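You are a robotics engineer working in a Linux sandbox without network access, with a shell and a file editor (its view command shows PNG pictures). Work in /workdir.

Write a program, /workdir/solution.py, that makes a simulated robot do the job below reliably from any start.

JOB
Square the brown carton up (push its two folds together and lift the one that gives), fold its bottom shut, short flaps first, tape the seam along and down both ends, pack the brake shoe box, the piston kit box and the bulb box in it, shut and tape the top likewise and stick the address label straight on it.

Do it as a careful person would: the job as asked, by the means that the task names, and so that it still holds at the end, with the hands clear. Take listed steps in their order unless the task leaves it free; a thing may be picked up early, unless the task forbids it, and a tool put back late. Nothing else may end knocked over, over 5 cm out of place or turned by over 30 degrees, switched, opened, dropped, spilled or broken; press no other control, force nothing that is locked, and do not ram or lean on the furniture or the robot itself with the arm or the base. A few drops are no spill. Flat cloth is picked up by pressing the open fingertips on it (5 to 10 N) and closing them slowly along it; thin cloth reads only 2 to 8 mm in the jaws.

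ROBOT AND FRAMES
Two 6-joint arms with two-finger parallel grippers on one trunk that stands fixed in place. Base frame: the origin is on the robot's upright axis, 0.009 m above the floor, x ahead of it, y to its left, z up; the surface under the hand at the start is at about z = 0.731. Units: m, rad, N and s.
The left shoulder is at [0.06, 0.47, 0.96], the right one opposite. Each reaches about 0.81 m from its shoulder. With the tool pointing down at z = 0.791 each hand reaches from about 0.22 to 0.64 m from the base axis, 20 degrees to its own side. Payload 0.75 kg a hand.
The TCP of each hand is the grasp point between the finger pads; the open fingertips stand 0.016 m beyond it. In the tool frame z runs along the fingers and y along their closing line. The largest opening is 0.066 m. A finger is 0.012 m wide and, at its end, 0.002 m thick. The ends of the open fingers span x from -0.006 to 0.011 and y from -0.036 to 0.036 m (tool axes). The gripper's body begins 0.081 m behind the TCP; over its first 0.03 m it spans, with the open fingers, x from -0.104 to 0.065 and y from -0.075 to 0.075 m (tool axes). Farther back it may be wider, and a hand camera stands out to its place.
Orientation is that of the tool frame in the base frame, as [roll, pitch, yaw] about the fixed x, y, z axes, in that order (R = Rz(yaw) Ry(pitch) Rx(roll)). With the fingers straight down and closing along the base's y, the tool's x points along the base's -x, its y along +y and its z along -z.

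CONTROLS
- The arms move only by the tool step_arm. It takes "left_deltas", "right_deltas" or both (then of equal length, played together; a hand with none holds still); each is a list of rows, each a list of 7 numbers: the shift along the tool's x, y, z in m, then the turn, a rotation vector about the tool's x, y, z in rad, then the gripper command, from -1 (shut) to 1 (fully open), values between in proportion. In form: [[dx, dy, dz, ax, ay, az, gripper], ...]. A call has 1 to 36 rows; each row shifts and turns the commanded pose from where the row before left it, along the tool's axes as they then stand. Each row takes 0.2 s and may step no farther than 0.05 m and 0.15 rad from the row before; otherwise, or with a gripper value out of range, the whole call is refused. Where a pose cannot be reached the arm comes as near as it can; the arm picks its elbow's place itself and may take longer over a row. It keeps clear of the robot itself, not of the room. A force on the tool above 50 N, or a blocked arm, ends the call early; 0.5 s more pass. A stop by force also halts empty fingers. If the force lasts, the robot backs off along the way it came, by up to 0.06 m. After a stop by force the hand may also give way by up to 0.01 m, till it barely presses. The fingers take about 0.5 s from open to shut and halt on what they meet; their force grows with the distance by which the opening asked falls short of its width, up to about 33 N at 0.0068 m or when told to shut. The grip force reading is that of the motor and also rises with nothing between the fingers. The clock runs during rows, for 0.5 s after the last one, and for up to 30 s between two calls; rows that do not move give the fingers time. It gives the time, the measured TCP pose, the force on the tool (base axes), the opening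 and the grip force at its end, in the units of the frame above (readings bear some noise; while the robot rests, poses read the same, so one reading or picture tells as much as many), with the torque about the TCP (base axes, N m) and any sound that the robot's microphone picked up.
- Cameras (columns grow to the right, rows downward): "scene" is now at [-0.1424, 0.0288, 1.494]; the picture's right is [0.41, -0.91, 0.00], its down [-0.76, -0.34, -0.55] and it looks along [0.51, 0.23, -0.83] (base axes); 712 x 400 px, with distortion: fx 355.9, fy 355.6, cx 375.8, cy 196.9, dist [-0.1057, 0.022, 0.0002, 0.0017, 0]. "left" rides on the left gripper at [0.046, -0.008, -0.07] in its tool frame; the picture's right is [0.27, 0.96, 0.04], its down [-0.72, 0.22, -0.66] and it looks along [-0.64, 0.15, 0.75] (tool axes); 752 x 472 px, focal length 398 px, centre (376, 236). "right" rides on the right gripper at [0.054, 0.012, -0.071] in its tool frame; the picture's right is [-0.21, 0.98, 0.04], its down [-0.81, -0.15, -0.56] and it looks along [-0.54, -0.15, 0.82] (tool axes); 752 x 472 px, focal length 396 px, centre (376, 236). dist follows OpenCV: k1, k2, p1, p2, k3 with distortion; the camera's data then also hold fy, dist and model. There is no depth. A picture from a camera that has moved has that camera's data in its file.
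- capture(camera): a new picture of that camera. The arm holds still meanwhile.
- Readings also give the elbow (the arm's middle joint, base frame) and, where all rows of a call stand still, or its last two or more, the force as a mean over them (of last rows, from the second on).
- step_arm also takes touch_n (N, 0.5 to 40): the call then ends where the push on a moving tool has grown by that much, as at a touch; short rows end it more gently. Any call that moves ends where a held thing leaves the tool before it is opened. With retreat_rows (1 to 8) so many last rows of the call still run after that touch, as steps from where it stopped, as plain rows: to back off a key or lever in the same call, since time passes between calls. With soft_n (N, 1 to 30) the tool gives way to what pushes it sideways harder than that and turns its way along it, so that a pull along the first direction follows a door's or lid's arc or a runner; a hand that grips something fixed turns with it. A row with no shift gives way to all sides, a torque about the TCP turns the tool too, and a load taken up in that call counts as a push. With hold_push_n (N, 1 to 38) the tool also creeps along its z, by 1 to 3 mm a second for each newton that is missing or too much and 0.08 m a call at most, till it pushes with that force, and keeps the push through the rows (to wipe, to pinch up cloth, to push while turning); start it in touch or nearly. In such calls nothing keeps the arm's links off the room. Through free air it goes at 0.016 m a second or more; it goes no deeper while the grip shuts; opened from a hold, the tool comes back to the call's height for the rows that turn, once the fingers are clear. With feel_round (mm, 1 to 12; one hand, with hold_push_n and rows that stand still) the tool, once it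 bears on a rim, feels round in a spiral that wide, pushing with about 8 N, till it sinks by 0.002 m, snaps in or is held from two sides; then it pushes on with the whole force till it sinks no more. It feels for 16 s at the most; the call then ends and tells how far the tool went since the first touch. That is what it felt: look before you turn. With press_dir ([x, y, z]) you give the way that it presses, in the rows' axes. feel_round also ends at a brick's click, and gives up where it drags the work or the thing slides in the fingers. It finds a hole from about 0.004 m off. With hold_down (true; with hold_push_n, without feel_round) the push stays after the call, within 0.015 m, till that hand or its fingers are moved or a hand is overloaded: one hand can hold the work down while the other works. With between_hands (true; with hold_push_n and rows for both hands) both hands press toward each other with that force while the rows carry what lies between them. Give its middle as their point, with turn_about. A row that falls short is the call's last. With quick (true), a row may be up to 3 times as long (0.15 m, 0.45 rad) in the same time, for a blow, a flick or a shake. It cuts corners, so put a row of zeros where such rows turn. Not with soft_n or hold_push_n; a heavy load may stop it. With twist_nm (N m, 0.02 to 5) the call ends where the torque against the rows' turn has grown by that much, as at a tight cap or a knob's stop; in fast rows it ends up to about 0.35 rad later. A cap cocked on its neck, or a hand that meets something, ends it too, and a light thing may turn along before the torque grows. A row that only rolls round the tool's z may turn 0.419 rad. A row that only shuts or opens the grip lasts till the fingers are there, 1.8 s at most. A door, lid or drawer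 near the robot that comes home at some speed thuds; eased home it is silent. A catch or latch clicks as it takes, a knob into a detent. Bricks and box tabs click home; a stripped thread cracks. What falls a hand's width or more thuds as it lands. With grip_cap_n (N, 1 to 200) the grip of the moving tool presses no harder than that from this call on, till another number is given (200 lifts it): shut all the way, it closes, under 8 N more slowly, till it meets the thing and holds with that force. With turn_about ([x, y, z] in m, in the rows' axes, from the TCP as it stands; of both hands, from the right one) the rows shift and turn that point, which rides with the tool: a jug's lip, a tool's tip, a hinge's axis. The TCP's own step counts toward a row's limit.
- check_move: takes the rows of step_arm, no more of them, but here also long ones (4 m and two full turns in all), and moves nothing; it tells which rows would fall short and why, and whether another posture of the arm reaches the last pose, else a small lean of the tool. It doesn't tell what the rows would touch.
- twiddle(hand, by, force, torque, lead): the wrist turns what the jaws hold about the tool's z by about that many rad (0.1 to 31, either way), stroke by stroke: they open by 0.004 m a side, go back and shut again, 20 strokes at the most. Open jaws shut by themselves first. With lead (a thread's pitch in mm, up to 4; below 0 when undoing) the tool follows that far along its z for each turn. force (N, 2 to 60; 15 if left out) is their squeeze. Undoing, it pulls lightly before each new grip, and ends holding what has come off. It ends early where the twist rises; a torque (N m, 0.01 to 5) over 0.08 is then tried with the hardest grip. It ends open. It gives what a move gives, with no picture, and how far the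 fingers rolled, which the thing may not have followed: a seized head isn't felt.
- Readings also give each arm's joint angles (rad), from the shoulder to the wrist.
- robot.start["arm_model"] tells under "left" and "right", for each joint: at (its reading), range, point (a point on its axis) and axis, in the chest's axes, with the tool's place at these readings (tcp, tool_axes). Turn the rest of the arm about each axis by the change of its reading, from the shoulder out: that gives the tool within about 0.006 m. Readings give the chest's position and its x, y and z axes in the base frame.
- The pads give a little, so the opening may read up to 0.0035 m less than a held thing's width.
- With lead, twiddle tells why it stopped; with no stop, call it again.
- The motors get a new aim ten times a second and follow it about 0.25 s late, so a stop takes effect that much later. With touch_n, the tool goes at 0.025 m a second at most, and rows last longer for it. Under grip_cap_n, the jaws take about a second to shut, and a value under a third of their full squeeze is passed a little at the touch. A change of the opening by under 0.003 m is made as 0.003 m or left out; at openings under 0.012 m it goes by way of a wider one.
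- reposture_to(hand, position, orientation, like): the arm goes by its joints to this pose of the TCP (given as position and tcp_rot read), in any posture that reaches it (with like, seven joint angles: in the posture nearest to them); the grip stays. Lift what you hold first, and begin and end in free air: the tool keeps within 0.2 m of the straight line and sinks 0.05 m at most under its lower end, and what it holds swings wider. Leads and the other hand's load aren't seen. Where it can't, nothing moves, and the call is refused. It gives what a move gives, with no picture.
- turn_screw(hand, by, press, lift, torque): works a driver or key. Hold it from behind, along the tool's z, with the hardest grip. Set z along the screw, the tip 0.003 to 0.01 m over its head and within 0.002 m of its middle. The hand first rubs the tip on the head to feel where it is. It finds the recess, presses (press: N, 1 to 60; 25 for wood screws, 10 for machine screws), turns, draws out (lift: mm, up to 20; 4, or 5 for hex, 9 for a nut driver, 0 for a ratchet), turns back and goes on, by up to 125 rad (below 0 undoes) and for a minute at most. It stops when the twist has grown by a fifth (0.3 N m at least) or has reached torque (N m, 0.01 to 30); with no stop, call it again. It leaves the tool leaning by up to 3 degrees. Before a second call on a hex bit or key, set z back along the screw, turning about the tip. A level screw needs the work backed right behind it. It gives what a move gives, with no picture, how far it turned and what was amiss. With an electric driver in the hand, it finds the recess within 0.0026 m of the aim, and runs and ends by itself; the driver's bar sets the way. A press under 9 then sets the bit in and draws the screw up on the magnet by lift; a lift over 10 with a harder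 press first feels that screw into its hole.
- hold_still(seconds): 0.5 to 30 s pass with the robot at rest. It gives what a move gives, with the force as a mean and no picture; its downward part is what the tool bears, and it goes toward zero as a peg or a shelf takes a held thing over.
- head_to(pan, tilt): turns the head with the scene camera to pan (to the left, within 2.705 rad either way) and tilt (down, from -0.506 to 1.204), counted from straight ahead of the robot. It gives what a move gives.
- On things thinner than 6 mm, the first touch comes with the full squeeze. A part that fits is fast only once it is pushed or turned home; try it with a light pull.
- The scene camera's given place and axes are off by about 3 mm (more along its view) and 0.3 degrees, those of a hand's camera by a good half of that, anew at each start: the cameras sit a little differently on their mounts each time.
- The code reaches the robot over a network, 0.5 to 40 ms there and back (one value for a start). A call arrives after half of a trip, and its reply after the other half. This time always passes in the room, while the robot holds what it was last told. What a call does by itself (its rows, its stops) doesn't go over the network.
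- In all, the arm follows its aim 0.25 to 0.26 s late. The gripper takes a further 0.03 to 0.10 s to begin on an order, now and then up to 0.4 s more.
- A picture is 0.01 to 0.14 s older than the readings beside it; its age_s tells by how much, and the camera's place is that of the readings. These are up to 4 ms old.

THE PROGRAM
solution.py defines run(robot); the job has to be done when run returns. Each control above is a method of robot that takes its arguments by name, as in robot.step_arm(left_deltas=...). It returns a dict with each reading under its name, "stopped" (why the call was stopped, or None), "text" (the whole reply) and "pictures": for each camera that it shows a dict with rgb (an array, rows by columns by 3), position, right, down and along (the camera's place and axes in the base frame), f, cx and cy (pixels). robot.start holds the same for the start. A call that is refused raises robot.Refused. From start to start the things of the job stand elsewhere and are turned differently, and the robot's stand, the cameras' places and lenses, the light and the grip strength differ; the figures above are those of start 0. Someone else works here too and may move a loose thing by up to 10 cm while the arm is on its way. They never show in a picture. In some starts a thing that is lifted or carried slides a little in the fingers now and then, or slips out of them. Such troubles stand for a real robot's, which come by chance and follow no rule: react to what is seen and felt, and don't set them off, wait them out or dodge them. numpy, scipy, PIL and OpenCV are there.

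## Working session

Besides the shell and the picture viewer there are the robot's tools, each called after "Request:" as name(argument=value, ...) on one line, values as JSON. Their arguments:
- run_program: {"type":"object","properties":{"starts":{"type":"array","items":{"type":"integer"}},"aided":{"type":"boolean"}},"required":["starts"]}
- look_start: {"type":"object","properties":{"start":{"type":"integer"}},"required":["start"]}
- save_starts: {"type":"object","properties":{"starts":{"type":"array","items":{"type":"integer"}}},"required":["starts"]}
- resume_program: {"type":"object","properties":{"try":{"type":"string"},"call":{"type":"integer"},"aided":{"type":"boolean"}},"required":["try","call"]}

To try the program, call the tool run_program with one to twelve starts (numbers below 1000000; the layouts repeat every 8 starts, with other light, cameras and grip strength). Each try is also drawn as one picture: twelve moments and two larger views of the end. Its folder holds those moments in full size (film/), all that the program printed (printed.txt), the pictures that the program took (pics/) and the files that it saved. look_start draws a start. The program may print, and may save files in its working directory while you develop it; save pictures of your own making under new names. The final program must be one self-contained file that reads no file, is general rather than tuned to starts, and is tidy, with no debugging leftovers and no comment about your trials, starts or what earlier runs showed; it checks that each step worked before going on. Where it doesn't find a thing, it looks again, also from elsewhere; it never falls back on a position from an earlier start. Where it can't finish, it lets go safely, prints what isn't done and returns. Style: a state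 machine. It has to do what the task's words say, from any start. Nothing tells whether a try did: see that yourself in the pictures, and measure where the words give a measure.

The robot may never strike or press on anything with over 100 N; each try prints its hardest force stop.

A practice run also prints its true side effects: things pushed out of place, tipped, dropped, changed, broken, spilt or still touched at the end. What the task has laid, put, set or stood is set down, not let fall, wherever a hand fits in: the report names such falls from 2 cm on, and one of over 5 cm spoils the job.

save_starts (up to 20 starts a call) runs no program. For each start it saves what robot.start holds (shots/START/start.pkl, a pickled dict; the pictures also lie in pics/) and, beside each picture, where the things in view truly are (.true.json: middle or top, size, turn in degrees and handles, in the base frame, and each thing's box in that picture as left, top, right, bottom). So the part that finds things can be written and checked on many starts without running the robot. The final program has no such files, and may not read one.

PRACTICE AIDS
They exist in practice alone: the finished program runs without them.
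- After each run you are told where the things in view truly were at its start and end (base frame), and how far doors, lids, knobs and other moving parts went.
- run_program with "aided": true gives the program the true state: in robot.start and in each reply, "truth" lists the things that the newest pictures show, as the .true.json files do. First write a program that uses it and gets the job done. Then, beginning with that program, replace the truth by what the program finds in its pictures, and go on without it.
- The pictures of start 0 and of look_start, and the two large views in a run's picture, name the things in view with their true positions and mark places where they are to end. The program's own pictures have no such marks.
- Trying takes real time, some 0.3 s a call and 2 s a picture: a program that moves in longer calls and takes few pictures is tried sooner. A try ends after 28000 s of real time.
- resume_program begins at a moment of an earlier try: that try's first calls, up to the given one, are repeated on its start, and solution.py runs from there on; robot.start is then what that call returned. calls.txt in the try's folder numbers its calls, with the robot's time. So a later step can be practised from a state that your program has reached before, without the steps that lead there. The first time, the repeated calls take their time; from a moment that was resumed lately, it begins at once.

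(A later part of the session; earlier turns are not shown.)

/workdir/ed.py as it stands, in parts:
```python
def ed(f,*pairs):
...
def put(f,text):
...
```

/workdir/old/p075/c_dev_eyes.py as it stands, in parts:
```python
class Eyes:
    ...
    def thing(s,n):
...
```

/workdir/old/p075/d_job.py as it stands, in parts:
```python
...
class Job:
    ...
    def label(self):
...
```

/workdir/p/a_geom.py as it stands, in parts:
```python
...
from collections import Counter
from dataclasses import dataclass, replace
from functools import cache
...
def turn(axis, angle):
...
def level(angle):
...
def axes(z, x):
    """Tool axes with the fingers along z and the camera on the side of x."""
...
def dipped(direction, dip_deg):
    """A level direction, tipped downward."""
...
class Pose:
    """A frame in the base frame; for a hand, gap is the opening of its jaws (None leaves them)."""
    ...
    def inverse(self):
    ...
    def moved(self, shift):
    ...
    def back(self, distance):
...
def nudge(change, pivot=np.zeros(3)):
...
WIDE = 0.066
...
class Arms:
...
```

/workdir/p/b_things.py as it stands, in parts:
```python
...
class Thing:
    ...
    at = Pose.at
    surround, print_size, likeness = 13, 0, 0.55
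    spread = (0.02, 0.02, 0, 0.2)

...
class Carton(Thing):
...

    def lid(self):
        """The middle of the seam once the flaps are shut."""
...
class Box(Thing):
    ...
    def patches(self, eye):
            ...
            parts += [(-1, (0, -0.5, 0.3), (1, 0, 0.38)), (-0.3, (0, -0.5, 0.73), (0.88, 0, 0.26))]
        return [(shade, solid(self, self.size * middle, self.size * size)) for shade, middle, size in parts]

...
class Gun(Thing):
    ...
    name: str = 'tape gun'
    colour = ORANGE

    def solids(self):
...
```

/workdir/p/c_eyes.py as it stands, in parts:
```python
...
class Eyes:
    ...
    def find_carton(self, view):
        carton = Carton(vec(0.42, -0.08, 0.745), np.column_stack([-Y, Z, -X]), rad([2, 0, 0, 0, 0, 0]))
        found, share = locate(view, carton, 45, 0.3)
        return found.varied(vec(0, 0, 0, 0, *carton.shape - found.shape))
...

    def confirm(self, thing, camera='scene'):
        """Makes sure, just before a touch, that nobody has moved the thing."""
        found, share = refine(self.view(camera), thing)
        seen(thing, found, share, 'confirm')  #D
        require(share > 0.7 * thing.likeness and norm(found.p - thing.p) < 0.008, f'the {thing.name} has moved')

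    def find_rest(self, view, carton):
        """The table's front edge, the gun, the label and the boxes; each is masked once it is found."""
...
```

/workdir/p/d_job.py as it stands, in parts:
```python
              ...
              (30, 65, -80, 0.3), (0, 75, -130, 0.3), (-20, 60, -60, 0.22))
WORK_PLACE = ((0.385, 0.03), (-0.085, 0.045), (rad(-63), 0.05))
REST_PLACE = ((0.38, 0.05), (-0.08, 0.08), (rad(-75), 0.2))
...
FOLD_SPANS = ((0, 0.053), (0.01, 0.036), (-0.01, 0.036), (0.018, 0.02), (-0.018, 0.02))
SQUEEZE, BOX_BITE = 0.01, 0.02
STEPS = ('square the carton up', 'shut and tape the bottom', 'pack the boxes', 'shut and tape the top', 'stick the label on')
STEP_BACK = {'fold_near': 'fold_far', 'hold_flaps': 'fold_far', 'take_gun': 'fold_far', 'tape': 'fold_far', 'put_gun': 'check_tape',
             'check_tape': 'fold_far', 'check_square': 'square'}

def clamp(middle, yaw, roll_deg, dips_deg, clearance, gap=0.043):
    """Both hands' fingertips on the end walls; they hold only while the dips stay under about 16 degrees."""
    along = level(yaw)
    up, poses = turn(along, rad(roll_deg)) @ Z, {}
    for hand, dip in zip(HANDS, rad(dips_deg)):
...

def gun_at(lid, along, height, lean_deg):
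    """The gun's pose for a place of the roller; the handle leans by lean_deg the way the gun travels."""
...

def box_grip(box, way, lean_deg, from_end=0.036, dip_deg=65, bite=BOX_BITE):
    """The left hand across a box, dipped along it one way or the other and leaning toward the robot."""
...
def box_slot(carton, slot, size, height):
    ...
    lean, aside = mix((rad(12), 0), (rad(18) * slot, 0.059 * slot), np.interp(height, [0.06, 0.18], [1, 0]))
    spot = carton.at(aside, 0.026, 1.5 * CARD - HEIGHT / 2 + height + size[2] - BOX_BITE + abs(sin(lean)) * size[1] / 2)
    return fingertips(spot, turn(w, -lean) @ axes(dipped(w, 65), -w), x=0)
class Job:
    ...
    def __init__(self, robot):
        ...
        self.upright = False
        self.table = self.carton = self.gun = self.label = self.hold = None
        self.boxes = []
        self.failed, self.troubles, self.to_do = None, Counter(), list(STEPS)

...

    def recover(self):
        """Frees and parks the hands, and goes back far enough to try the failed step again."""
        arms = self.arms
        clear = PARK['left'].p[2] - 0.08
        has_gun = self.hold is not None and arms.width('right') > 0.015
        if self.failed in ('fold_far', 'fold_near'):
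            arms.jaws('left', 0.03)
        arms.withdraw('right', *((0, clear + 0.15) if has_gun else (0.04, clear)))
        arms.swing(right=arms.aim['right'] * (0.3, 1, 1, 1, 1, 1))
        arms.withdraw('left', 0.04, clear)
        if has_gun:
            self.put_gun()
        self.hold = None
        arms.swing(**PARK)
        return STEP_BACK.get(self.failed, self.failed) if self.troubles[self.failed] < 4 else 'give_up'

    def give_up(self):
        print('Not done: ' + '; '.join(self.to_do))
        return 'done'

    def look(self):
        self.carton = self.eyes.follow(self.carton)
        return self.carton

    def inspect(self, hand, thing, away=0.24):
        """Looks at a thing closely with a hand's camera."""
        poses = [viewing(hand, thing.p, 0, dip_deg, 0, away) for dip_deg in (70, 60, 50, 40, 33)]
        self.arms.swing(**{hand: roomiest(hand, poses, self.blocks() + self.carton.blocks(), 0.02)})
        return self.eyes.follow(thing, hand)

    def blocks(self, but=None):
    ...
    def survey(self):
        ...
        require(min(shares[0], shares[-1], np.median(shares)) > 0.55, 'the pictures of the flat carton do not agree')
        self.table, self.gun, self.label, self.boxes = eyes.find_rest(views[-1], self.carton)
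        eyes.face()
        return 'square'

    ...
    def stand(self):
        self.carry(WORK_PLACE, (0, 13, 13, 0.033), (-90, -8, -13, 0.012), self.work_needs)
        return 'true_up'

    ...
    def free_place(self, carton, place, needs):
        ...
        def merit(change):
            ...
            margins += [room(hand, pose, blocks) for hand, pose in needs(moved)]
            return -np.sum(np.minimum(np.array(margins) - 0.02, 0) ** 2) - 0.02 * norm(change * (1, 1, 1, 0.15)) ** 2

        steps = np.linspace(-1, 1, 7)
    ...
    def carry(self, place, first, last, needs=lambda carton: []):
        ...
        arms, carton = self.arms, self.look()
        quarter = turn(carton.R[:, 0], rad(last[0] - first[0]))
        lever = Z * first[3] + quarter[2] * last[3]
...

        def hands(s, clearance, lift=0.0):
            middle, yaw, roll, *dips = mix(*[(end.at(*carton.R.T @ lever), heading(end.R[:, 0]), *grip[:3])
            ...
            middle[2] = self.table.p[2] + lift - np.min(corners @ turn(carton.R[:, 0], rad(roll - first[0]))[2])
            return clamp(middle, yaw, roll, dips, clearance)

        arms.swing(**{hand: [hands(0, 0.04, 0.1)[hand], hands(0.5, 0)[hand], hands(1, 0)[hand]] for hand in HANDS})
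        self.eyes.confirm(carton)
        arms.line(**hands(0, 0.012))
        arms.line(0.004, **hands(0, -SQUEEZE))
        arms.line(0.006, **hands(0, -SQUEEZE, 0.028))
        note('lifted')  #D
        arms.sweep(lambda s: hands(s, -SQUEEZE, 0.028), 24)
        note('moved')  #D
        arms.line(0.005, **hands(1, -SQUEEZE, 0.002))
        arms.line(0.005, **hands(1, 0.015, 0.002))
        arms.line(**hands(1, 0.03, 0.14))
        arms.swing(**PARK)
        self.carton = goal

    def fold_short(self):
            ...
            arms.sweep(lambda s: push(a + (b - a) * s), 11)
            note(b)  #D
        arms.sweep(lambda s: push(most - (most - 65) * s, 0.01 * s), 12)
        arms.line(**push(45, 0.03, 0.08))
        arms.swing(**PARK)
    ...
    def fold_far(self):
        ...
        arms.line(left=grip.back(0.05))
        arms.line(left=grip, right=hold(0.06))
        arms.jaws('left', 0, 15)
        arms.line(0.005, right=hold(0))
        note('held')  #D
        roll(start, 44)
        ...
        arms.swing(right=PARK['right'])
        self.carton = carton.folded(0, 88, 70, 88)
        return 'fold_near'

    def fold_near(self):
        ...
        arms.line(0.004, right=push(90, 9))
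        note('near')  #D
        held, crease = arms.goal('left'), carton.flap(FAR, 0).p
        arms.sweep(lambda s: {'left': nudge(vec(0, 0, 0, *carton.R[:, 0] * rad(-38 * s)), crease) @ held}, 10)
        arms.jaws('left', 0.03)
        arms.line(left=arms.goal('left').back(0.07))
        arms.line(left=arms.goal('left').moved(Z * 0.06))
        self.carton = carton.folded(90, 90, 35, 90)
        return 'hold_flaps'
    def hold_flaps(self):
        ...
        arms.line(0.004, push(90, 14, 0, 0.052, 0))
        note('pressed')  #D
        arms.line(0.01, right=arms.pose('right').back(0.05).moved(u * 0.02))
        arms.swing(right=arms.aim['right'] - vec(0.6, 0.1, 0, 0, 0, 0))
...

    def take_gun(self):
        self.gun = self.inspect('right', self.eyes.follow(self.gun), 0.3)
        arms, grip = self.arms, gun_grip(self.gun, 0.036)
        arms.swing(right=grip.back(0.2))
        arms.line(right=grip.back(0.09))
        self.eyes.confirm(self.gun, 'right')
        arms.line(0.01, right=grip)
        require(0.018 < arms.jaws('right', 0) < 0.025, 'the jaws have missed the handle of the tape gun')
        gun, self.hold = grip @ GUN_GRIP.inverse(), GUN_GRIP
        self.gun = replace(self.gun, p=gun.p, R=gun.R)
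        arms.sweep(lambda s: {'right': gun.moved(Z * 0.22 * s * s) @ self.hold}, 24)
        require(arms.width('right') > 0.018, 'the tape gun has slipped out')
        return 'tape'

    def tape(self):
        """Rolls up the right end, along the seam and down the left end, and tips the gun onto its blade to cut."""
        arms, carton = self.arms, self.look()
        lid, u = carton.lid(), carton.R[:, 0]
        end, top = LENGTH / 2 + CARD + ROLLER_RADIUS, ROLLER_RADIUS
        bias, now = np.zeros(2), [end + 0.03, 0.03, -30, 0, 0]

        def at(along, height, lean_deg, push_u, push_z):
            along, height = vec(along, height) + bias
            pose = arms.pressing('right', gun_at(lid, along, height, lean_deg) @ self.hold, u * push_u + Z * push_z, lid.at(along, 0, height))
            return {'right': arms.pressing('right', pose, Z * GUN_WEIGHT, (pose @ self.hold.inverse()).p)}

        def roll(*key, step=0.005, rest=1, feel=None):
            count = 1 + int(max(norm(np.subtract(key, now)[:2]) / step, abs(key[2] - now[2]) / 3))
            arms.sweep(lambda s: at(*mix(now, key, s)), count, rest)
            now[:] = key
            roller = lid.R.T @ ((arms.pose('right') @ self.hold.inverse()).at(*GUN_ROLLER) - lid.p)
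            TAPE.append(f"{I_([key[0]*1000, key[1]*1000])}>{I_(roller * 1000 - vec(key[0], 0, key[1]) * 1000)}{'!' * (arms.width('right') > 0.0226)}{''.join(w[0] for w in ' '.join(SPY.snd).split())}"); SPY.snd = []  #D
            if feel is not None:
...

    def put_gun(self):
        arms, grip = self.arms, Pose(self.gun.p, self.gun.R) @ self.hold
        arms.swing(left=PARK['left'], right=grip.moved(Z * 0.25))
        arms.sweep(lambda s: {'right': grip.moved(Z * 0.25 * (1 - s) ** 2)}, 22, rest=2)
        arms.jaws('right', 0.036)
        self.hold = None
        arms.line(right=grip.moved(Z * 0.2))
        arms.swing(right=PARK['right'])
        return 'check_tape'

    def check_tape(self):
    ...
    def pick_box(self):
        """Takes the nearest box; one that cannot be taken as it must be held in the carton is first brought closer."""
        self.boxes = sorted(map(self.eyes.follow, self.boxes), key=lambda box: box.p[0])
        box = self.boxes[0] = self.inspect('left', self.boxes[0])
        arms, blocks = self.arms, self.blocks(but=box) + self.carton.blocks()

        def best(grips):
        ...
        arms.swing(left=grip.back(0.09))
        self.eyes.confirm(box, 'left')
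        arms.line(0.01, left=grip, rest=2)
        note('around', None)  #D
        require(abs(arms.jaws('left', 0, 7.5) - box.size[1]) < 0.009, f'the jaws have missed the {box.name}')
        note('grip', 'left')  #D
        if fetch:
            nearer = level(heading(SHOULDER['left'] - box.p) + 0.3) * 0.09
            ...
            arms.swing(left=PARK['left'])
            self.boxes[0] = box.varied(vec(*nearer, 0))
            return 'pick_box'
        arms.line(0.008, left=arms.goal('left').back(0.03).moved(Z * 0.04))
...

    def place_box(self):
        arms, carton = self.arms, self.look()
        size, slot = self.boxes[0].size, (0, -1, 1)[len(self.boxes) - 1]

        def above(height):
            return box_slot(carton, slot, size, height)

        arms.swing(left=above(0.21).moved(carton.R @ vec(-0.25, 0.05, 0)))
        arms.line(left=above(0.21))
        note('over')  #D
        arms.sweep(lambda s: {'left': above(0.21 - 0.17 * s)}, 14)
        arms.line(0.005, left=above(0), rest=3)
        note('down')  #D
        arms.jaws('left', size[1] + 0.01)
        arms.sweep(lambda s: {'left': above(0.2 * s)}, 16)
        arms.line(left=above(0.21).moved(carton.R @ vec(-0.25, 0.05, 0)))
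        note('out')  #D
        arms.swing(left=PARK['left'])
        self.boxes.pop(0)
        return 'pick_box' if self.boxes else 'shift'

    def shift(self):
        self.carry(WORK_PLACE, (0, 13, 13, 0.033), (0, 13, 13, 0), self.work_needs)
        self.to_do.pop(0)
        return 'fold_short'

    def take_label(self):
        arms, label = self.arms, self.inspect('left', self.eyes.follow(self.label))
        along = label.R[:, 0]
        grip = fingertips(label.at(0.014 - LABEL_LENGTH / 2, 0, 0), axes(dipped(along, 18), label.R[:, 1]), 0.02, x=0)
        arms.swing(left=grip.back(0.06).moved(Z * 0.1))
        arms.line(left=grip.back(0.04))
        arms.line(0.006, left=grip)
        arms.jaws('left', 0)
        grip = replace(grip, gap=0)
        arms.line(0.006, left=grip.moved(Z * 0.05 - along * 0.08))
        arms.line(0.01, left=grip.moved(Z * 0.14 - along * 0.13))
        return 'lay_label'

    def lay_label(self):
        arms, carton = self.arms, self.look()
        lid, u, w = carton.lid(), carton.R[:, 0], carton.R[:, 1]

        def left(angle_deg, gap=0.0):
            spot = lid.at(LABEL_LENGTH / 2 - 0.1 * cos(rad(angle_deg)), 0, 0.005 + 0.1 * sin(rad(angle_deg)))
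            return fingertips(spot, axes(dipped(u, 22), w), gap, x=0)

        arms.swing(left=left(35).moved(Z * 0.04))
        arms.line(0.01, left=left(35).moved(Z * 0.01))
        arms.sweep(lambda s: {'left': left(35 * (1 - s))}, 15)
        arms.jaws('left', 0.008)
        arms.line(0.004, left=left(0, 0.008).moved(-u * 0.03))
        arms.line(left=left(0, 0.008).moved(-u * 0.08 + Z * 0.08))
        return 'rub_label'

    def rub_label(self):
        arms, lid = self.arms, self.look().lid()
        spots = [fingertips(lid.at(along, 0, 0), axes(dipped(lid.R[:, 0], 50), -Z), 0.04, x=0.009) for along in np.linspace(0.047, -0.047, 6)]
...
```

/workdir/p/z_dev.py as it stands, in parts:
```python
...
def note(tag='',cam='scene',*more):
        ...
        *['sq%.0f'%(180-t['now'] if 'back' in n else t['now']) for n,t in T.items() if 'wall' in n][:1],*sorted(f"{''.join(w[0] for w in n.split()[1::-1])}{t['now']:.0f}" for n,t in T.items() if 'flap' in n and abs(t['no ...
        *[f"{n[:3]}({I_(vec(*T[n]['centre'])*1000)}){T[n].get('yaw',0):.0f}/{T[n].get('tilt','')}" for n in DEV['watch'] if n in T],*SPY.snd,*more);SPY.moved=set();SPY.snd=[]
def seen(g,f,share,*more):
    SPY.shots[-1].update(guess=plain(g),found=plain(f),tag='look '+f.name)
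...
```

```bash
cd /workdir && cat > /tmp/e.py <<'E'
from ed import *
ed('b_things.py',"solid(self, self.size * middle, self.size * size)) for shade","solid(self, 0.98 * self.size * middle, 0.98 * self.size * size)) for shade","7, 0.75","7, 0.72")
put('c_eyes.py','''    def confirm(self, thing, camera='scene'):
        """Makes sure, just before a touch, that nobody has moved the thing, and gives it as seen now."""
        found, share = refine(self.view(camera), thing)
        seen(thing, found, share, 'confirm')  #D
        require(share > 0.8 * thing.likeness and norm(found.p - thing.p) < 0.01, f'the {thing.name} has moved')
        return found
''')
ed('d_job.py','''def gun_at(''','''def gun_raised(gun, share):
    """The way up from the table: an arc about the gun's head, which may stay down as it swivels in the jaws, then straight on."""
    angle, arm = min(1.6 * share ** 2, rad(MOST_DROOP_DEG)), GUN_ROLLER[0] - GUN_GRIP.p[0]
    return gun_grip(gun).moved(arm * (gun.R[:, 0] * (1 - cos(angle)) + Z * (sin(angle) + 1.6 * share ** 2 - angle)))


def gun_at(''',"SQUEEZE, BOX_BITE = 0.01, 0.02","SQUEEZE, BOX_BITE, MOST_DROOP_DEG = 13, 0.02, 50",
'''        def hands(s, clearance, lift=0.0):''','''        def hands(s, clearance, lift=0.0, squeeze=0):''',
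'''            return clamp(middle, yaw, roll, dips, clearance)
''','''            poses = clamp(middle, yaw, roll, dips, clearance)
            return {hand: arms.pressing(hand, pose, squeeze * (Z / 10 - SIDE[hand] * level(yaw))) for hand, pose in poses.items()} if squeeze else poses
''','''        arms.line(0.004, **hands(0, -SQUEEZE))
        arms.line(0.006, **hands(0, -SQUEEZE, 0.028))
        note('lifted')  #D
        arms.sweep(lambda s: hands(s, -SQUEEZE, 0.028), 24)
        note('moved')  #D
        arms.line(0.005, **hands(1, -SQUEEZE, 0.002))
''','''        arms.line(0.004, **hands(0, 0))
        arms.line(0.003, **hands(0, 0, 0, SQUEEZE), rest=2)
        note('squeezed', None)  #D
        arms.line(0.006, **hands(0, 0, 0.022, SQUEEZE))
        note('lifted')  #D
        arms.sweep(lambda s: hands(s, 0, 0.022, SQUEEZE), 24)
        note('moved')  #D
        arms.line(0.005, **hands(1, 0, 0, SQUEEZE))
        arms.line(0.004, **hands(1, 0))
''')
put('d_job.py','''    def take_gun(self):
        arms, gun = self.arms, self.eyes.follow(self.gun)
        arms.swing(right=gun_grip(gun, 0.034).back(0.2))
        arms.line(right=gun_grip(gun).back(0.09))
        grip = gun_grip(self.eyes.confirm(gun, 'right'))
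        arms.line(right=grip.back(0.05))
        arms.line(0.01, right=grip, rest=2)
        note('around', None)  #D
        require(0.018 < arms.jaws('right', 0) < 0.025, 'the jaws have missed the handle of the tape gun')
        self.gun, self.hold = replace(gun, p=(grip @ GUN_GRIP.inverse()).p, R=grip.R @ GUN_GRIP.R), GUN_GRIP
        arms.sweep(lambda s: {'right': gun_raised(self.gun, s)}, 22)
        require(arms.width('right') > 0.018, 'the tape gun has slipped out')
        return 'right_gun'

    def right_gun(self):
        """Its weight may have swivelled the gun in the jaws: the hand turns back while the gun's side rests against the carton."""
        arms, carton = self.arms, self.look()
        beside = Pose(carton.at(LENGTH / 2 + CARD + GUN_THICKNESS / 2, -0.02, 0), turn(Z, np.pi / 2) @ carton.R)

        def right(droop_deg, off=0.0, up=0.0):
            gun = gun_at(beside, 0, up, 10).moved(carton.R[:, 0] * off)
            return gun @ nudge(vec(0, 0, 0, 0, -rad(droop_deg), 0), GUN_GRIP.at(0.004, 0, 0.008)) @ GUN_GRIP

        arms.swing(right=[right(MOST_DROOP_DEG, 0.05, 0.02), right(0)])
        arms.line(0.01, right=right(MOST_DROOP_DEG, 0.005))
        note('beside', 'right')  #D
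        arms.sweep(lambda s: {'right': arms.pressing('right', right(MOST_DROOP_DEG * (1 - s)), Z * GUN_WEIGHT)}, 16, rest=3)
        note('righted', 'right')  #D
        arms.line(right=right(0, 0.015, 0.01))
        arms.line(right=right(0, 0.02, 0.1))
        return 'tape'
''')
put('d_job.py','''    def put_gun(self):
        arms = self.arms
        arms.swing(left=PARK['left'], right=gun_raised(self.gun, 1))
        arms.sweep(lambda s: {'right': gun_raised(self.gun, 1 - s)}, 22, rest=2)
        arms.jaws('right', 0.034)
        self.hold = None
        arms.line(right=gun_grip(self.gun).back(0.2))
        arms.swing(right=PARK['right'])
        return 'check_tape'
''')
ed('d_job.py','''        box = self.boxes[0] = self.inspect('left', self.boxes[0])
        arms, blocks = self.arms, self.blocks(but=box) + self.carton.blocks()
''','''        arms, box = self.arms, self.boxes[0]
        blocks = self.blocks(but=box) + self.look().blocks()
''','''        self.eyes.confirm(box, 'left')
''','''        grip = grip.moved(self.eyes.confirm(box, 'left').p - box.p)
        arms.line(left=grip.back(0.05))
''',"'take_gun': 'fold_far',","'take_gun': 'fold_far', 'right_gun': 'fold_far',")
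ed('z_dev.py','''*SPY.snd,*more)''','''*pivot(T),*SPY.snd,*more)''','''def seen(''','''def pivot(T):
    a=SPY.job.arms;t=T.get('red tape gun')
    if t and SPY.job.hold is not None:
        h=(a.pose('right')@GUN_GRIP.inverse()).R.T@(vec(*t['centre'])-vec(*t['handles'][0]));yield 'droop%.0f'%deg(np.arctan2(-h[2],h[0]))
def seen(''')
E
PYTHONPATH=. python3 /tmp/e.py; cat t/dry3.py
```

```text
# offline dry run with collision check on the layouts. dry3.py [layouts] [-s state,..] [-t mm] [-v]
exec(open('/workdir/t/h.py').read())
import argparse;from scipy.spatial import ConvexHull,cKDTree
ap=argparse.ArgumentParser();ap.add_argument('L',nargs='?',default='01234567');ap.add_argument('-s');ap.add_argument('-t',type=float,default=10);ap.add_argument('-v',action='store_true');ap.add_argument('-x');ap.add_argument('-k',action='store_true');A=ap.parse_args()
m.note=lambda *a,**k:None;m.checkpoint=lambda j:None;m.log=lambda *a:None;m.tape_runs=lambda *a:True;m.SPY=types.SimpleNamespace(snd=[])
if A.x: exec(A.x,m.__dict__)
def dense(V,step):
    out=[V]
    for a,b,c in V[ConvexHull(V).simplices]:
        n=int(max(norm(b-a),norm(c-a),norm(c-b))/step)+1;out.append([a+(b-a)*i/n+(c-a)*j/n for i in range(n+1) for j in range(n+1-i)])
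    out=np.vstack(out);_,i=np.unique(np.round(out/step).astype(int),axis=0,return_index=True);return np.vstack([V,out[i]])
O=Pose(np.zeros(3),np.eye(3));HS=[dense(v,0.012) for v in hand_solids(O,0)];NAMES=['f','f','rail','cam','motor','wrist']
def layout(n):
    T={t['name']:t for f in glob.glob(f'/workdir/shots/{n+8}/pics/*.true.json')+glob.glob(f'/workdir/shots/{n}/pics/*.true.json') for t in json.load(open(f))['things']}
    X_=json.load(open('/workdir/t/extra.json')).get(str(n),{});T={**T,**X_};T.setdefault('carton leaflet',dict(centre=[0.8,-0.13,0.86],yaw=-92));z=T['bulb box']['foot_top_z'][0]
    P=lambda k,h,d=0:(vec(*T[k]['centre'][:2],z+h),turn(Z,rad(T[k]['yaw']+d)))
    T['brown carton']['centre'][2]=z+0.002;lab=Label(*P('address label',FEEDER_HEIGHT,90));lf=Pose(*P('carton leaflet',0,90))
    return dict(carton=flat_truth(T),table=Pose(vec([.27,.22,.32,.22,.27,.32,.27,.27][n],0,z),lf.R),gun=Gun(*P('red tape gun',0.029)),label=lab,leaf=lf,
        boxes=[Box(*P(k,0),T[k]['size'][0]/BOXES[k][1][0],k) for k in BOXES])
class Mock:
    class Refused(Exception): pass
    def __init__(s,n):
        s.start=pickle.load(open(f'/workdir/shots/{n}/start.pkl','rb'));s.W=layout(n);s.q={h:np.delete(s.start[h+'_joint angles'],2) for h in HANDS};s.g={h:WIDE for h in HANDS};s.cmd={h:forward(h,s.q[h]) for h in HANDS};s.worst={};s.t=0;s.held={}
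    def rep(s):
        if s.g['left']>0.01: s.held={}
        if s.t>1500: raise Trouble('loop')
        r=dict(s.start,stopped=None,text='heard: rip');a=s.job.arms
        for h in HANDS: r[h+'_joint angles']=list(np.insert(a.aim[h],2,0));r[h+'_gripper_width']=s.width(h)
        return r
    def width(s,h):
        st=s.job.state
        return max(s.g[h],s.job.boxes[0].size[1] if h=='left' and st in('pick_box','place_box') else 0.022 if h=='right' and st in('take_gun','tape','put_gun') else 0.003 if st in('fold_far','fold_near') else 0)
    def say(s,key,d):
        if d*1000<A.t:
            f=[x for x in traceback.extract_stack() if x.filename=='s' and hasattr(Job,x.name) and x.name!='run'][-1]
            key=(s.job.state+'^'*s.job.upright,key);s.worst[key]=min(s.worst.get(key,(9,)),(d,f.lineno-getattr(Job,f.name).__code__.co_firstlineno))
    def pts(s,h):
        P=forward(h,s.q[h]);g=s.width(h);out=[(n,P.p+(V+Y*g/2*k)@P.R.T) for n,V,k in zip(NAMES,HS,(-1,1,0,0,0,0))];st=s.job.state
        fa=arm_solids(h,s.q[h],g)[6];out.append(('arm',np.vstack([fa[::2]+(fa[1::2]-fa[::2])*t for t in np.linspace(0,0.92,12)])))
        if s.g[h]<0.001 and h=='right' and st in('take_gun','tape','put_gun'):
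            G=P@GUN_GRIP.inverse();G=Gun(G.p,G.R);out+=[('GUN',np.vstack(G.solids())),('ROLLER',solid(G,GUN_ROLLER,(.025,.025,.058),DRUM))]
        if s.g[h]<0.001 and h=='left' and st in('pick_box','place_box'):
            b=s.job.boxes[0];loc=s.held.setdefault(b.name,(dense(b.solids()[0],0.015)-P.p)@P.R);out.append(('BOX',P.p+loc@P.R.T))
        return out
    def check(s,hands):
        j=s.job;W=s.W;st=j.state;z=W['table'].p[2];c=j.carton or W['carton']
        if A.s and st not in A.s.split(',') or A.k: return
        P={h:s.pts(h) for h in HANDS};lf=W['leaf']
        obs=[('leaf',solid(Pose(lf.at(-0.096,0,0),lf.R@turn(Y,rad(36))),Z*0.163,(0.004,0.42,0.327))),('deck',solid(O,(-0.13,0,0.54),(0.6,1.2,0.6))),('table',solid(W['table'],(0.3,0,-0.1),(0.6,2,0.2))),('fence',solid(lf,(-0.3,0.73,0.1),(0.8,0.2,0.54)))]
        obs+=[('feeder',b) for b in W['label'].blocks()]+[(b.name[:3],b.solids()[0]) for b in (j.boxes[st in('pick_box','place_box','fetch_box'):] if j.table else W['boxes'])]
        if st not in('take_gun','tape','put_gun'): obs+=[('gun',b) for b in W['gun'].blocks()]
        carrying=[x.name for x in traceback.extract_stack()]
        if not('carry' in carrying and 'swing' not in carrying) and st!='square':
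            cs=c.solids();obs+=[('wall',b) for b in cs[::3]]
            if 'swing' in carrying or 'box' in st: obs+=[('flap',b) for b in cs[1::3]]
        for h in hands:
            al=np.vstack([v for n,v in P[h]])
            for on,B in obs:
                if distance(al,B)*1000<A.t:
                    for n,V in P[h]:
                        if on=='table' and (n in('GUN','ROLLER','BOX') or st=='square') or on=='wall' and n in('f','ROLLER','BOX') and 'swing' not in carrying: continue
                        s.say(f'{h[0]}.{n}-{on}',distance(V,B))
        L,R=P.values();tr=cKDTree(np.vstack([v for n,v in L]));own=np.concatenate([[n]*len(v) for n,v in L])
        for n,V in R:
            d,i=tr.query(V,distance_upper_bound=0.05)
            if d.min()<0.05: s.say(f'r.{n}-l.{own[i[d.argmin()]]}',d.min()-0.006)
    def step_arm(s,**k):
        hs=[h for h in HANDS if h+'_deltas' in k];N=len(k[hs[0]+'_deltas']);assert N<=36;s.t+=N*0.2+0.5
        for i in range(N):
            for h in hs:
                r=np.array(k[h+'_deltas'][i]);P=s.cmd[h];P=s.cmd[h]=Pose(P.at(*r[:3]),P.R@from_rotvec(r[3:6]));q=joint_path(h,s.q[h],[P])[0];assert abs(r[6])<=1
                if not A.s or s.job.state in A.s:
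                    if s.t>6: s.say(h[0]+'.reach',spare_reach(h,P)-0.01)
                    s.say(h[0]+'.q%d'%(1+np.minimum(q-JOINT_LOW,JOINT_HIGH-q).argmin()),deg(joint_room(q))/1000);s.say(h[0]+'.jump',(0.45-np.abs(q-s.q[h]).max())/10)
                s.q[h]=q;s.g[h]=0.033*(r[6]+1)
            if i%2==0 or i==N-1: s.check(hs)
        if A.v and (not A.s or s.job.state in A.s): print(s.job.state,*[f'{h[0]} {I_(deg(s.q[h]))}' for h in hs])
        return s.rep()
    def reposture_to(s,hand,like,**k):
        s.q[hand]=np.delete(like,2);s.cmd[hand]=forward(hand,s.q[hand]);return s.rep()
    def __getattr__(s,n): return lambda **k:s.rep()
Arms.command=lambda s,h:s.aim[h]
_p=Arms.pressing
def pressing(s,hand,pose,force,point=None):
    s.robot.say(hand[0]+'.reach',spare_reach(hand,_p(s,hand,pose,force,point))-0.01);return pose
Arms.pressing=pressing
class Ideal(Eyes):
    view=confirm=lambda s,*a:None
    follow=lambda s,t,*a,**k:t
    def find_carton(s,v): return s.robot.W['carton']
    def calibrate(s,v,c): s.robot.nv=len(v);return c,[1]
    def find_rest(s,v,c): return [s.robot.W[k] for k in('table','gun','label')]+[list(s.robot.W['boxes'])]
if os.path.exists('/workdir/t/ideal.py'): exec(open('/workdir/t/ideal.py').read())
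m.Eyes=Ideal
def one(n):
    r=Mock(n);j=r.job=Job(r);out=[];places=[]
    try:
        while j.state!='done':
            st=j.state;j.state=getattr(j,st)()
            if st in('stand','tip_over','set_upright','shift'): places.append(f'({I_([*j.carton.p[:2]*1000,deg(heading(j.carton.R[:,0]))])})')
            if st==A.s=='survey': break
    except Trouble as e: out.append(f'  {st}: {e} '+str([x.lineno-getattr(Job,x.name).__code__.co_firstlineno for x in traceback.extract_tb(e.__traceback__) if hasattr(Job,x.name)]))
    by={}
    for (st,k),(d,ln) in r.worst.items(): by.setdefault(st,[]).append(f'{k} {d*1000:.0f}@{ln}')
    return '\n'.join([f'L{n} t={r.t:.0f} views {r.nv} '+' '.join(places)]+[f'  {st}: '+', '.join(v) for st,v in by.items()]+out)
from multiprocessing import Pool
with Pool(2) as p:
    for o in p.imap(one,map(int,A.L)): print(o)
```

```bash
cd /workdir && cat > /tmp/e.py <<'E'
from ed import *
s=open('t/dry3.py').read()
s=s.replace("('take_gun','tape','put_gun')","('take_gun','right_gun','tape','put_gun')").replace("view=confirm=lambda s,*a:None\n    follow=","view=lambda s,*a:None\n    confirm=follow=")
s=s.replace("""        if s.g[h]<0.001 and h=='left' and st in('pick_box'""","""            if st!='tape' and 'swing' in [x.name for x in traceback.extract_stack()]:
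                dr=rad(50) if st!='put_gun' else max(0,rad(50)-np.arccos(-P.R[2,2]));G=P@GUN_GRIP.inverse()@nudge(vec(0,0,0,0,dr,0),GUN_GRIP.p);out.append(('DROOP',np.vstack([Gun(G.p,G.R).solids()[1],solid(G,GUN_ROLLER,(.025,.025,.058),DRUM)])))
        if s.g[h]<0.001 and h=='left' and st in('pick_box'""")
s=s.replace("            if st==A.s=='survey'","            if st in('fold_far','fold_near') and not j.upright: j.carton=j.carton.varied(vec(.004,0,0,rad(3.5)))\n            if st==A.s=='survey'")
s=s.replace("    def find_carton(s,v)","    def identify(s,things,*a): return things[-1]\n    def shows(s,*a): return True\n    def find_carton(s,v)")
open('t/dry3.py','w').write(s)
ed('d_job.py',"""        self.carry(WORK_PLACE, (0, 13, 13, 0.033), (-90, -8, -13, 0.012), self.work_needs)
""","""        self.carry(STAND_PLACE, (0, 13, 13, 0.033), (-90, -8, -13, 0.012), lambda carton: self.work_needs(carton.varied(FOLDING_DRIFT)))
""","WORK_PLACE = (","STAND_PLACE = ((0.38, 0.03), (-0.085, 0.045), (rad(-69), 0.05))\nFOLDING_DRIFT = vec(0.008, 0, 0, rad(7))\nWORK_PLACE = (")
E
PYTHONPATH=. python3 /tmp/e.py; ls t/ideal.py; export OPENBLAS_NUM_THREADS=1; time python3 t/dry3.py -t 3
```

```text
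t/ideal.py
L0 t=882 views 18 (380,-85,-69) (413,-80,-75) (317,-40,-80) (415,-70,-66)
  square: r.f-gun 2@39
  hold_flaps: r.cam-l.rail -0@17
  place_box^: l.cam-flap -1@11, l.cam-wall -1@11, l.wrist-flap -1@11
  hold_flaps^: r.cam-l.rail 0@17
  take_label^: l.motor-wall -1@9, l.f-feeder -10@6
L1 t=896 views 20 (350,-40,-72) (363,-53,-86) (350,-40,-100) (355,-40,-66)
  square: l.q6 -2@48, l.jump -12@51
  hold_flaps: r.cam-l.rail -0@17
  tape: r.reach 1@45
  tip_over: l.rail-deck -8@20
  place_box^: l.cam-flap -1@11, l.cam-wall -1@11, l.wrist-flap 1@11
  pick_box^: l.f-table 1@18
  shift^: r.cam-gun -0@30
  hold_flaps^: r.cam-l.rail 0@17
  tape^: r.reach -1@45, r.q2 0@47
  take_label^: l.f-feeder -10@6
L2 t=904 views 18 (380,-85,-69) (380,-80,-86) (367,-40,-90) (415,-70,-66)
  hold_flaps: r.cam-l.rail -0@17
  place_box^: l.cam-flap -1@11, l.cam-wall -1@11, l.wrist-flap 1@11
  hold_flaps^: r.cam-l.rail 0@17
  take_label^: l.f-feeder -10@6
L3 t=892 views 20 (370,-85,-72) (397,-53,-86) (367,-40,-90) (415,-40,-63)
  hold_flaps: r.cam-l.rail -0@17
  place_box^: l.cam-flap -1@11, l.cam-wall -1@11, l.wrist-flap 1@11
  hold_flaps^: r.cam-l.rail 0@17
  take_label^: l.f-feeder -10@6
L4 t=901 views 16 (380,-85,-69) (380,-80,-86) (317,-60,-80) (405,-70,-66)
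  square: r.f-gun -3@35, l.cam-bra 3@50
  hold_flaps: r.cam-l.rail -0@17
  place_box^: l.cam-flap -1@14, l.cam-wall -1@11, l.wrist-flap -0@11
  hold_flaps^: r.cam-l.rail 0@17
  take_label^: l.f-feeder -10@6
L5 t=930 views 18 (380,-85,-69) (397,-80,-75) (367,-40,-80) (405,-70,-66)
  hold_flaps: r.cam-l.rail -0@17
  place_box^: l.cam-flap -1@10, l.cam-wall -1@11, l.wrist-flap -1@11
  pick_box^: l.f-table 3@18
  hold_flaps^: r.cam-l.rail 0@17
  take_label^: l.f-feeder -10@6
L6 t=885 views 16 (380,-85,-69) (380,-107,-86) (333,-40,-80) (415,-70,-66)
  square: l.reach 2@33, l.q2 -0@46, l.cam-bul 1@50, l.cam-bra 2@50
  hold_flaps: r.cam-l.rail -0@17
  place_box^: l.cam-flap -1@11, l.cam-wall -1@11, l.wrist-flap 1@11
  pick_box^: l.rail-flap -2@15
  hold_flaps^: r.cam-l.rail 0@17
  take_label^: l.motor-wall -2@6, l.f-feeder -10@6
L7 t=880 views 16 (380,-100,-69) (380,-80,-86) (300,-80,-90) (415,-70,-66)
  square: l.q2 0@46
  hold_flaps: r.cam-l.rail -0@17
  place_box^: l.cam-flap -1@11, l.cam-wall -1@11, l.wrist-flap -1@11
  shift^: r.q6 -1@20
  hold_flaps^: r.cam-l.rail 0@17
  take_label^: l.motor-wall -2@6, l.f-feeder -10@6/workdir/t/dry3.py:43: RuntimeWarning: invalid value encountered in arccos
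  dr=rad(50) if st!='put_gun' else max(0,rad(50)-np.arccos(-P.R[2,2]));G=P@GUN_GRIP.inverse()@nudge(vec(0,0,0,0,dr,0),GUN_GRIP.p);out.append(('DROOP',np.vstack([Gun(G.p,G.R).solids()[1],solid(G,GUN_ROLLER,(.025,.025,.058),DRUM)])))

real	0m52.293s
user	1m41.865s
sys	0m0.511s
```

```bash
cd /workdir && cat t/ideal.py; cat > /tmp/e.py <<'E'
from ed import *
ed('b_things.py',"    surround, print_size, likeness = 13, 0, 0.55\n","    surround, print_size, likeness, turn_deg = 13, 0, 0.55, 45\n",
"surround, likeness = 7, 0.72","surround, likeness, turn_deg = 7, 0.72, 90",
"    colour = ORANGE\n","    colour, likeness, turn_deg = ORANGE, 0.65, 180\n")
put('c_eyes.py','''def locate(view, thing):
    """Seeks a thing on the part of the table around the place where it is thought to be."""
    thing = search(view, thing, range(-thing.turn_deg, thing.turn_deg + 1, 15), 0.29)
    return refine(view, search(view, thing, range(-9, 10, 3), 0.04))
''')
ed('c_eyes.py',"locate(view, carton, 45, 0.3)","locate(view, carton)")
put('c_eyes.py','''    def follow(self, *guesses, camera='scene', masks=()):
        """The guess that fits best, as it stands now; what is not where it was is sought, also with the head turned."""
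        thing = guesses[0]
        for attempt in range(3 if camera == 'scene' else 1):
            if attempt:
                self.face(thing.p, attempt)
            view = self.view(camera)
            view.ignore(masks, 3)
            fits = [refine(view, guess) for guess in guesses]
            if max(share for found, share in fits) < 0.85:
                fits += [locate(view, guess) for guess in guesses]
            found, share = max(fits, key=lambda fit: fit[1])
            seen(thing, found, share)  #D
            if attempt:
                self.face()
            if share > thing.likeness:
                return found
        raise Trouble(f'the {thing.name} is not to be seen as it should stand')
''')
put('c_eyes.py','''    def find_rest(self, carton):
        """The table's front edge, the gun, the label and the boxes; each is masked once it is found."""
        middle, masks, things = vec(*carton.p[:2], carton.wall(NEAR).p[2] - CARD / 2), carton.solids(), []
        for guess in (Gun(middle + vec(0.03, -0.35, GUN_THICKNESS / 2), np.eye(3)),
                      *[Box(middle + vec(0.05, 0.3, 0), np.eye(3), 1.0, name) for name in BOXES],
                      Label(middle + vec(0.2, 0.33, FEEDER_HEIGHT), np.eye(3))):
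            things.append(self.follow(guess, masks=masks))
            masks += things[-1].blocks()
        return table_edge(self.view(), middle), things[0], things[-1], things[1:-1]

    def shows(self, box):
        """Whether a box's colour is seen where its top should be."""
        view = self.view()
        top = view.cover([solid(box, Z * box.size[2], box.size * (1, 1, 0))]) > 0
        log('  shows', np.percentile(view.tint(box)[top], [50, 80, 90]).round(3))  #D
        return np.percentile(view.tint(box)[top], 90) > 0.1
''')
ed('d_job.py',"eyes.find_rest(views[-1], self.carton)\n        eyes.face()\n","eyes.find_rest(self.carton)\n",
"        self.table, self.gun, self.label, self.boxes = eyes","        eyes.face()\n        self.table, self.gun, self.label, self.boxes = eyes",
"spot = carton.at(aside, 0.026,","spot = carton.at(aside, 0.032,","from_end=0.036","from_end=0.035",
"""        self.table = self.carton = self.gun = self.label = self.hold = None
        self.boxes = []
""","""        self.table = self.carton = self.gun = self.label = None
        self.boxes, self.other_stances = [], []
        self.gun_place = self.taken_at = None
""","""        self.carton = self.eyes.follow(self.carton)
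""","""        self.carton = self.eyes.follow(self.carton, *self.other_stances)
""",
"""            return -np.sum(np.minimum(np.array(margins) - 0.02, 0) ** 2) - 0.02 * norm(change * (1, 1, 1, 0.15)) ** 2
""","""            return -np.sum(np.exp(np.array(margins) / -0.006)) - 50 * norm(change * (1, 1, 1, 0.15)) ** 2
""",
"""        quarter = turn(carton.R[:, 0]""","""        if self.other_stances and carton.R[2] @ self.other_stances[0].R[2] > 0.9:
            first, last = SHIFTING
        quarter = turn(carton.R[:, 0]""",
"""        arms.line(**hands(0, 0.012))
""","""        self.other_stances = [goal]
        arms.line(**hands(0, 0.012))
""","""        self.carton = goal
""","""        require(self.look().R[2] @ goal.R[2] > 0.9, 'the carton has not turned over')
        require(norm(self.carton.p - goal.p) < 0.02 and self.carton.R[:, 0] @ goal.R[:, 0] > cos(rad(7)), 'the carton has not come to its place')
        self.other_stances = []
""","self.carry(WORK_PLACE, (0, 13, 13, 0.033), (0, 13, 13, 0), self.work_needs)","self.carry(WORK_PLACE, *SHIFTING, self.work_needs)",
"SQUEEZE, BOX_BITE,","SHIFTING = (0, 13, 13, 0.028), (0, 13, 13, 0)\nSQUEEZE, BOX_BITE,",
"""            note(b)  #D
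""","""            note(b)  #D
            require(max(norm(arms.lag(hand)) for hand in HANDS) < 0.024, 'a short flap is jammed')
""",
"""        arms.jaws('left', 0, 15)
        arms.line(0.005, right=hold(0))
""","""        require(0.002 < arms.jaws('left', 0, 15) < 0.007, 'the jaws have missed the far flap')
        if start < 25:
            arms.line(0.005, right=hold(0))
""","""        arms.line(left=grip, right=hold(0.06))
""","""        arms.line(left=grip, right=hold(0.06 if start < 25 else 0.14))
""","""        self.carton = carton.folded(0, 88, 70, 88)
""","""        self.carton = carton.folded(carton.flap_deg(NEAR), 88, 70, 88)
""",
"""        held, crease = arms.goal('left'), carton.flap(FAR, 0).p
        arms.sweep(lambda s: {'left': nudge(vec(0, 0, 0, *carton.R[:, 0] * rad(-38 * s)), crease) @ held}, 10)
        arms.jaws('left', 0.03)
        arms.line(left=arms.goal('left').back(0.07))
        arms.line(left=arms.goal('left').moved(Z * 0.06))
""","""        require(abs(arms.pose('right').p[2] - push(90, 0).p[2]) < 0.009, 'the near flap has not come down on the short ones')
        if arms.gap['left'] == 0:
            held, crease = arms.goal('left'), carton.flap(FAR, 0).p
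            arms.sweep(lambda s: {'left': nudge(vec(0, 0, 0, *carton.R[:, 0] * rad(-38 * s)), crease) @ held}, 10)
            arms.jaws('left', 0.03)
            arms.line(left=arms.goal('left').back(0.07))
            arms.line(left=arms.goal('left').moved(Z * 0.06))
""","""        note('pressed')  #D
""","""        note('pressed', 'scene', round(1000 * (arms.pose('left').p[2] - push(90, 0, 0, 0.052, 0).p[2])))  #D
        require(abs(arms.pose('left').p[2] - push(90, 0, 0, 0.052, 0).p[2]) < 0.009, 'the long flaps are not held shut')
""","        note('near')  #D\n","        note('near', 'scene', round(1000 * (arms.pose('right').p[2] - push(90, 0).p[2])))  #D\n",
"""        self.gun, self.hold = replace(gun, p=(grip @ GUN_GRIP.inverse()).p, R=grip.R @ GUN_GRIP.R), GUN_GRIP
""","""        self.gun = Gun((grip @ GUN_GRIP.inverse()).p, grip.R @ GUN_GRIP.R)
        self.gun_place = self.gun_place or self.gun
""")
s=open('p/d_job.py').read().replace('@ self.hold','@ GUN_GRIP')
i=s.index('STEP_BACK = ');j=s.index('\n\n\ndef clamp')
s=s[:i]+"""STEP_BACK = {'fold_near': 'fold_far', 'hold_flaps': 'fold_near', 'take_gun': 'fold_near', 'right_gun': 'fold_near', 'tape': 'fold_near',
             'put_gun': 'check_tape', 'check_tape': 'fold_near', 'place_box': 'pick_box'}"""+s[j:]
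open('p/d_job.py','w').write(s)
put('d_job.py','''    def put_gun(self):
        arms, self.gun = self.arms, self.gun_place
        arms.swing(left=PARK['left'], right=gun_raised(self.gun, 1))
        arms.sweep(lambda s: {'right': gun_raised(self.gun, 1 - s)}, 22, rest=2)
        arms.jaws('right', 0.034)
        self.gun_place = None
        arms.line(right=gun_grip(self.gun).back(0.2))
        arms.swing(right=PARK['right'])
        return 'check_tape'
''')
put('d_job.py','''    def recover(self):
        """Frees and parks the hands, and goes back far enough to try the failed step again."""
        arms, clear = self.arms, PARK['left'].p[2] - 0.08
        has_gun = self.gun_place is not None and arms.gap['right'] == 0 and arms.width('right') > 0.015
        if self.failed in ('fold_far', 'fold_near'):
            arms.jaws('left', 0.03)
        arms.withdraw('right', *((0, clear + 0.1) if has_gun else (0.04, clear)))
        arms.swing(right=arms.aim['right'] * (0.3, 1, 1, 1, 1, 1))
        arms.withdraw('left', 0 if self.taken_at else 0.04, clear)
        if has_gun:
            self.put_gun()
        arms.swing(**PARK)
        if self.failed != 'lay_label':
            self.let_go()
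        if self.carton:
            self.carton = self.carton.sprung_back()
        return STEP_BACK.get(self.failed, self.failed) if self.troubles[self.failed] < 4 else 'give_up'

    def let_go(self):
        """Puts what the left hand holds back where it was taken, and opens the hand."""
        arms, grip, self.taken_at = self.arms, self.taken_at, None
        if grip and arms.gap['left'] == 0 and (arms.width('left') > 0.02 or not self.boxes):
            grip = replace(grip, gap=None)
            arms.swing(left=grip.back(0.05).moved(Z * 0.06))
            arms.line(0.008, left=grip)
            arms.jaws('left', arms.width('left') + 0.014)
            arms.line(left=grip.back(0.09))
            arms.swing(left=PARK['left'])
        arms.jaws('left', WIDE)
''')
ed('d_job.py',"""        print('Not done""","""        with suppress(Trouble, self.arms.robot.Refused):
            self.let_go()
        print('Not done""","""        note('grip', 'left')  #D
""","""        self.taken_at = grip
        note('grip', 'left')  #D
""","""            self.boxes[0] = box.varied(vec(*nearer, 0))
""","""            self.boxes[0], self.taken_at = box.varied(vec(*nearer, 0)), None
""","""        self.boxes = sorted(map(self.eyes.follow, self.boxes), key=lambda box: box.p[0])
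        arms, box = self.arms, self.boxes[0]
        blocks = self.blocks(but=box) + self.look().blocks()
""","""        arms, carton = self.arms, self.look()
        self.boxes = sorted((self.eyes.follow(box, masks=carton.solids()) for box in self.boxes), key=lambda box: box.p[0])
        box = self.boxes[0]
        blocks = self.blocks(but=box) + carton.blocks()
""","return self.eyes.follow(thing, hand)","return self.eyes.follow(thing, camera=hand)")
ed('a_geom.py',"from dataclasses","from contextlib import suppress\nfrom dataclasses")
ed('b_things.py',"    def lid(self):","""    def sprung_back(self):
        return self.folded(*np.minimum(deg(self.shape[1:5]), (48, 88, 0.55 * self.flap_deg(FAR) if self.flap_deg(FAR) > 60 else 50, 88)))

    def lid(self):""")
put('d_job.py','''    def place_box(self):
        arms, carton, box = self.arms, self.look(), self.boxes[0]
        slot = (0, -1, 1)[len(self.boxes) - 1]

        def above(height):
            return box_slot(carton, slot, box.size, height)

        arms.swing(left=above(0.21).moved(carton.R @ vec(-0.25, 0.05, 0)))
        self.eyes.confirm(carton)
        arms.line(left=above(0.21))
        note('over', 'left')  #D
        require(abs(arms.width('left') - box.size[1]) < 0.009, f'the {box.name} has slipped')
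        arms.sweep(lambda s: {'left': above(0.21 - 0.17 * s)}, 14)
        require(norm(arms.lag('left')) < 0.012, f'the {box.name} has caught on something')
        arms.line(0.005, left=above(0), rest=3)
        note('down')  #D
        require(norm(arms.lag('left')) < 0.014, f'the {box.name} does not reach the bottom')
        arms.jaws('left', box.size[1] + 0.01)
        arms.sweep(lambda s: {'left': above(0.2 * s)}, 16)
        self.taken_at = None
        arms.line(left=above(0.21).moved(carton.R @ vec(-0.25, 0.05, 0)))
        arms.swing(left=PARK['left'])
        packed = replace(box, p=carton.at(0.06 * slot, 0.03, 1.5 * CARD - HEIGHT / 2), R=turn(Z, np.pi / 2) @ carton.R)
        require(self.eyes.shows(packed), f'the {box.name} is not in the carton')
        self.boxes.pop(0)
        return 'pick_box' if self.boxes else 'shift'
''')
put('d_job.py','''    def take_label(self):
        arms, carton = self.arms, self.look()
        self.label = label = self.inspect('left', self.eyes.follow(self.label, masks=carton.solids()))
        along = label.R[:, 0]
        grips = [fingertips(label.at(0.014 - LABEL_LENGTH / 2, 0, 0), axes(dipped(turn(Z, skew) @ along, 18), turn(Z, skew) @ label.R[:, 1] * way), 0.02, x=0)
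                 for skew in rad([0, -12, -24]) for way in (1, -1)]
        grip = max(grips, key=lambda grip: min(0.01, *(room('left', grip.back(back), carton.blocks()) for back in (0, 0.06, 0.12))))
        arms.swing(left=[grip.back(0.06).moved(Z * 0.1), grip])
        arms.line(left=grip.back(0.04))
        note('before', 'left')  #D
        arms.line(0.006, left=grip)
        arms.jaws('left', 0)
        self.taken_at = grip = replace(grip, gap=0)
        arms.line(0.006, left=grip.back(0.085).moved(Z * 0.025))
        arms.line(0.01, left=grip.back(0.135).moved(Z * 0.1))
        note('pulled', 'left')  #D
        return 'lay_label'
''')
put('d_job.py','''    def lay_label(self):
        """Sets the label's drooping end on the lid and brings the pinched end down in an arc."""
        arms, lid = self.arms, self.look().lid()
        u, R = lid.R[:, 0], lid.R @ turn(Y, rad(4)) @ self.label.R.T @ self.taken_at.R

        def left(angle_deg, gap=0.0):
            return fingertips(lid.at(LABEL_LENGTH / 2 - 0.1 * cos(rad(angle_deg)), 0, 0.005 + 0.1 * sin(rad(angle_deg))), R, gap, x=0)

        arms.swing(left=left(35).moved(Z * 0.04))
        note('over', 'left')  #D
        arms.line(0.01, left=left(35).moved(Z * 0.01))
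        arms.sweep(lambda s: {'left': left(35 * (1 - s))}, 15)
        arms.jaws('left', 0.008)
        self.taken_at = None
        arms.line(0.004, left=left(0, 0.008).moved(-u * 0.03))
        arms.line(left=left(0, 0.008).moved(-u * 0.08 + Z * 0.08))
        return 'rub_label'
''')
ed('z_dev.py',"SPY.job.hold is not None","SPY.job.gun_place is not None")
s=open('t/dry3.py').read()
s=s.replace("def find_rest(s,v,c)","def find_rest(s,c)").replace("confirm=follow=lambda s,t,*a,**k:t","confirm=lambda s,t,*a,**k:t\n    follow=lambda s,*a,**k:a[-1]").replace("[('feeder',b) for b in W['label'].blocks()]","[('feeder',b) for b in W['label'].blocks()[:1 if 'label' in st else 2]]")
open('t/dry3.py','w').write(s)
E
PYTHONPATH=. python3 /tmp/e.py; export OPENBLAS_NUM_THREADS=1; time python3 t/dry3.py -t 2 2>&1 | grep -v -E "hold_flaps|place_box|arccos"
```

```text
if os.environ.get('Q'):
    _f=Arms.follow
    def follow(s,paths,*a,**k):
        h=os.environ['Q']
        if h in paths and s.robot.job.state in A.s: print(s.robot.job.state,*[I_(deg(q[3:])) for q in list(paths[h])[::-3][::-1]])
        return _f(s,paths,*a,**k)
    Arms.follow=follow
L0 t=881 views 18 (380,-85,-69) (413,-80,-75) (317,-40,-80) (415,-70,-66)
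  square: r.f-gun 2@39
L1 t=895 views 20 (350,-40,-72) (380,-80,-86) (333,-40,-100) (355,-40,-66)
  square: l.q6 -2@48, l.jump -12@51
  tape: r.reach 1@45
  tip_over: l.rail-deck -8@23
  pick_box^: l.f-table 1@19
  shift^: r.cam-gun -0@33
  tape^: r.reach -1@45, r.q2 0@47
L2 t=904 views 18 (380,-85,-69) (397,-80,-86) (367,-20,-90) (415,-70,-66)
L3 t=889 views 20 (370,-70,-72) (397,-53,-86) (350,-40,-100) (415,-40,-63)
L4 t=901 views 16 (370,-85,-69) (380,-80,-86) (300,-60,-90) (405,-70,-66)
  square: r.f-gun -3@35
  tip_over: l.rail-deck 1@23
  shift^: r.q6 1@23
L5 t=930 views 18 (370,-85,-69) (380,-80,-86) (367,-40,-90) (405,-70,-66)
  tip_over: l.rail-deck 1@23
L6 t=888 views 16 (370,-85,-69) (380,-107,-86) (333,-40,-80) (415,-70,-66)
  square: l.reach 2@33, l.q2 -0@46, l.cam-bul 1@50
  tip_over: l.rail-deck -1@23
  pick_box^: l.rail-flap -1@16
L7 t=879 views 16 (390,-100,-66) (380,-80,-86) (300,-80,-90) (415,-70,-66)
  square: l.q2 0@46
real	0m44.692s
user	1m28.052s
sys	0m0.357s
```

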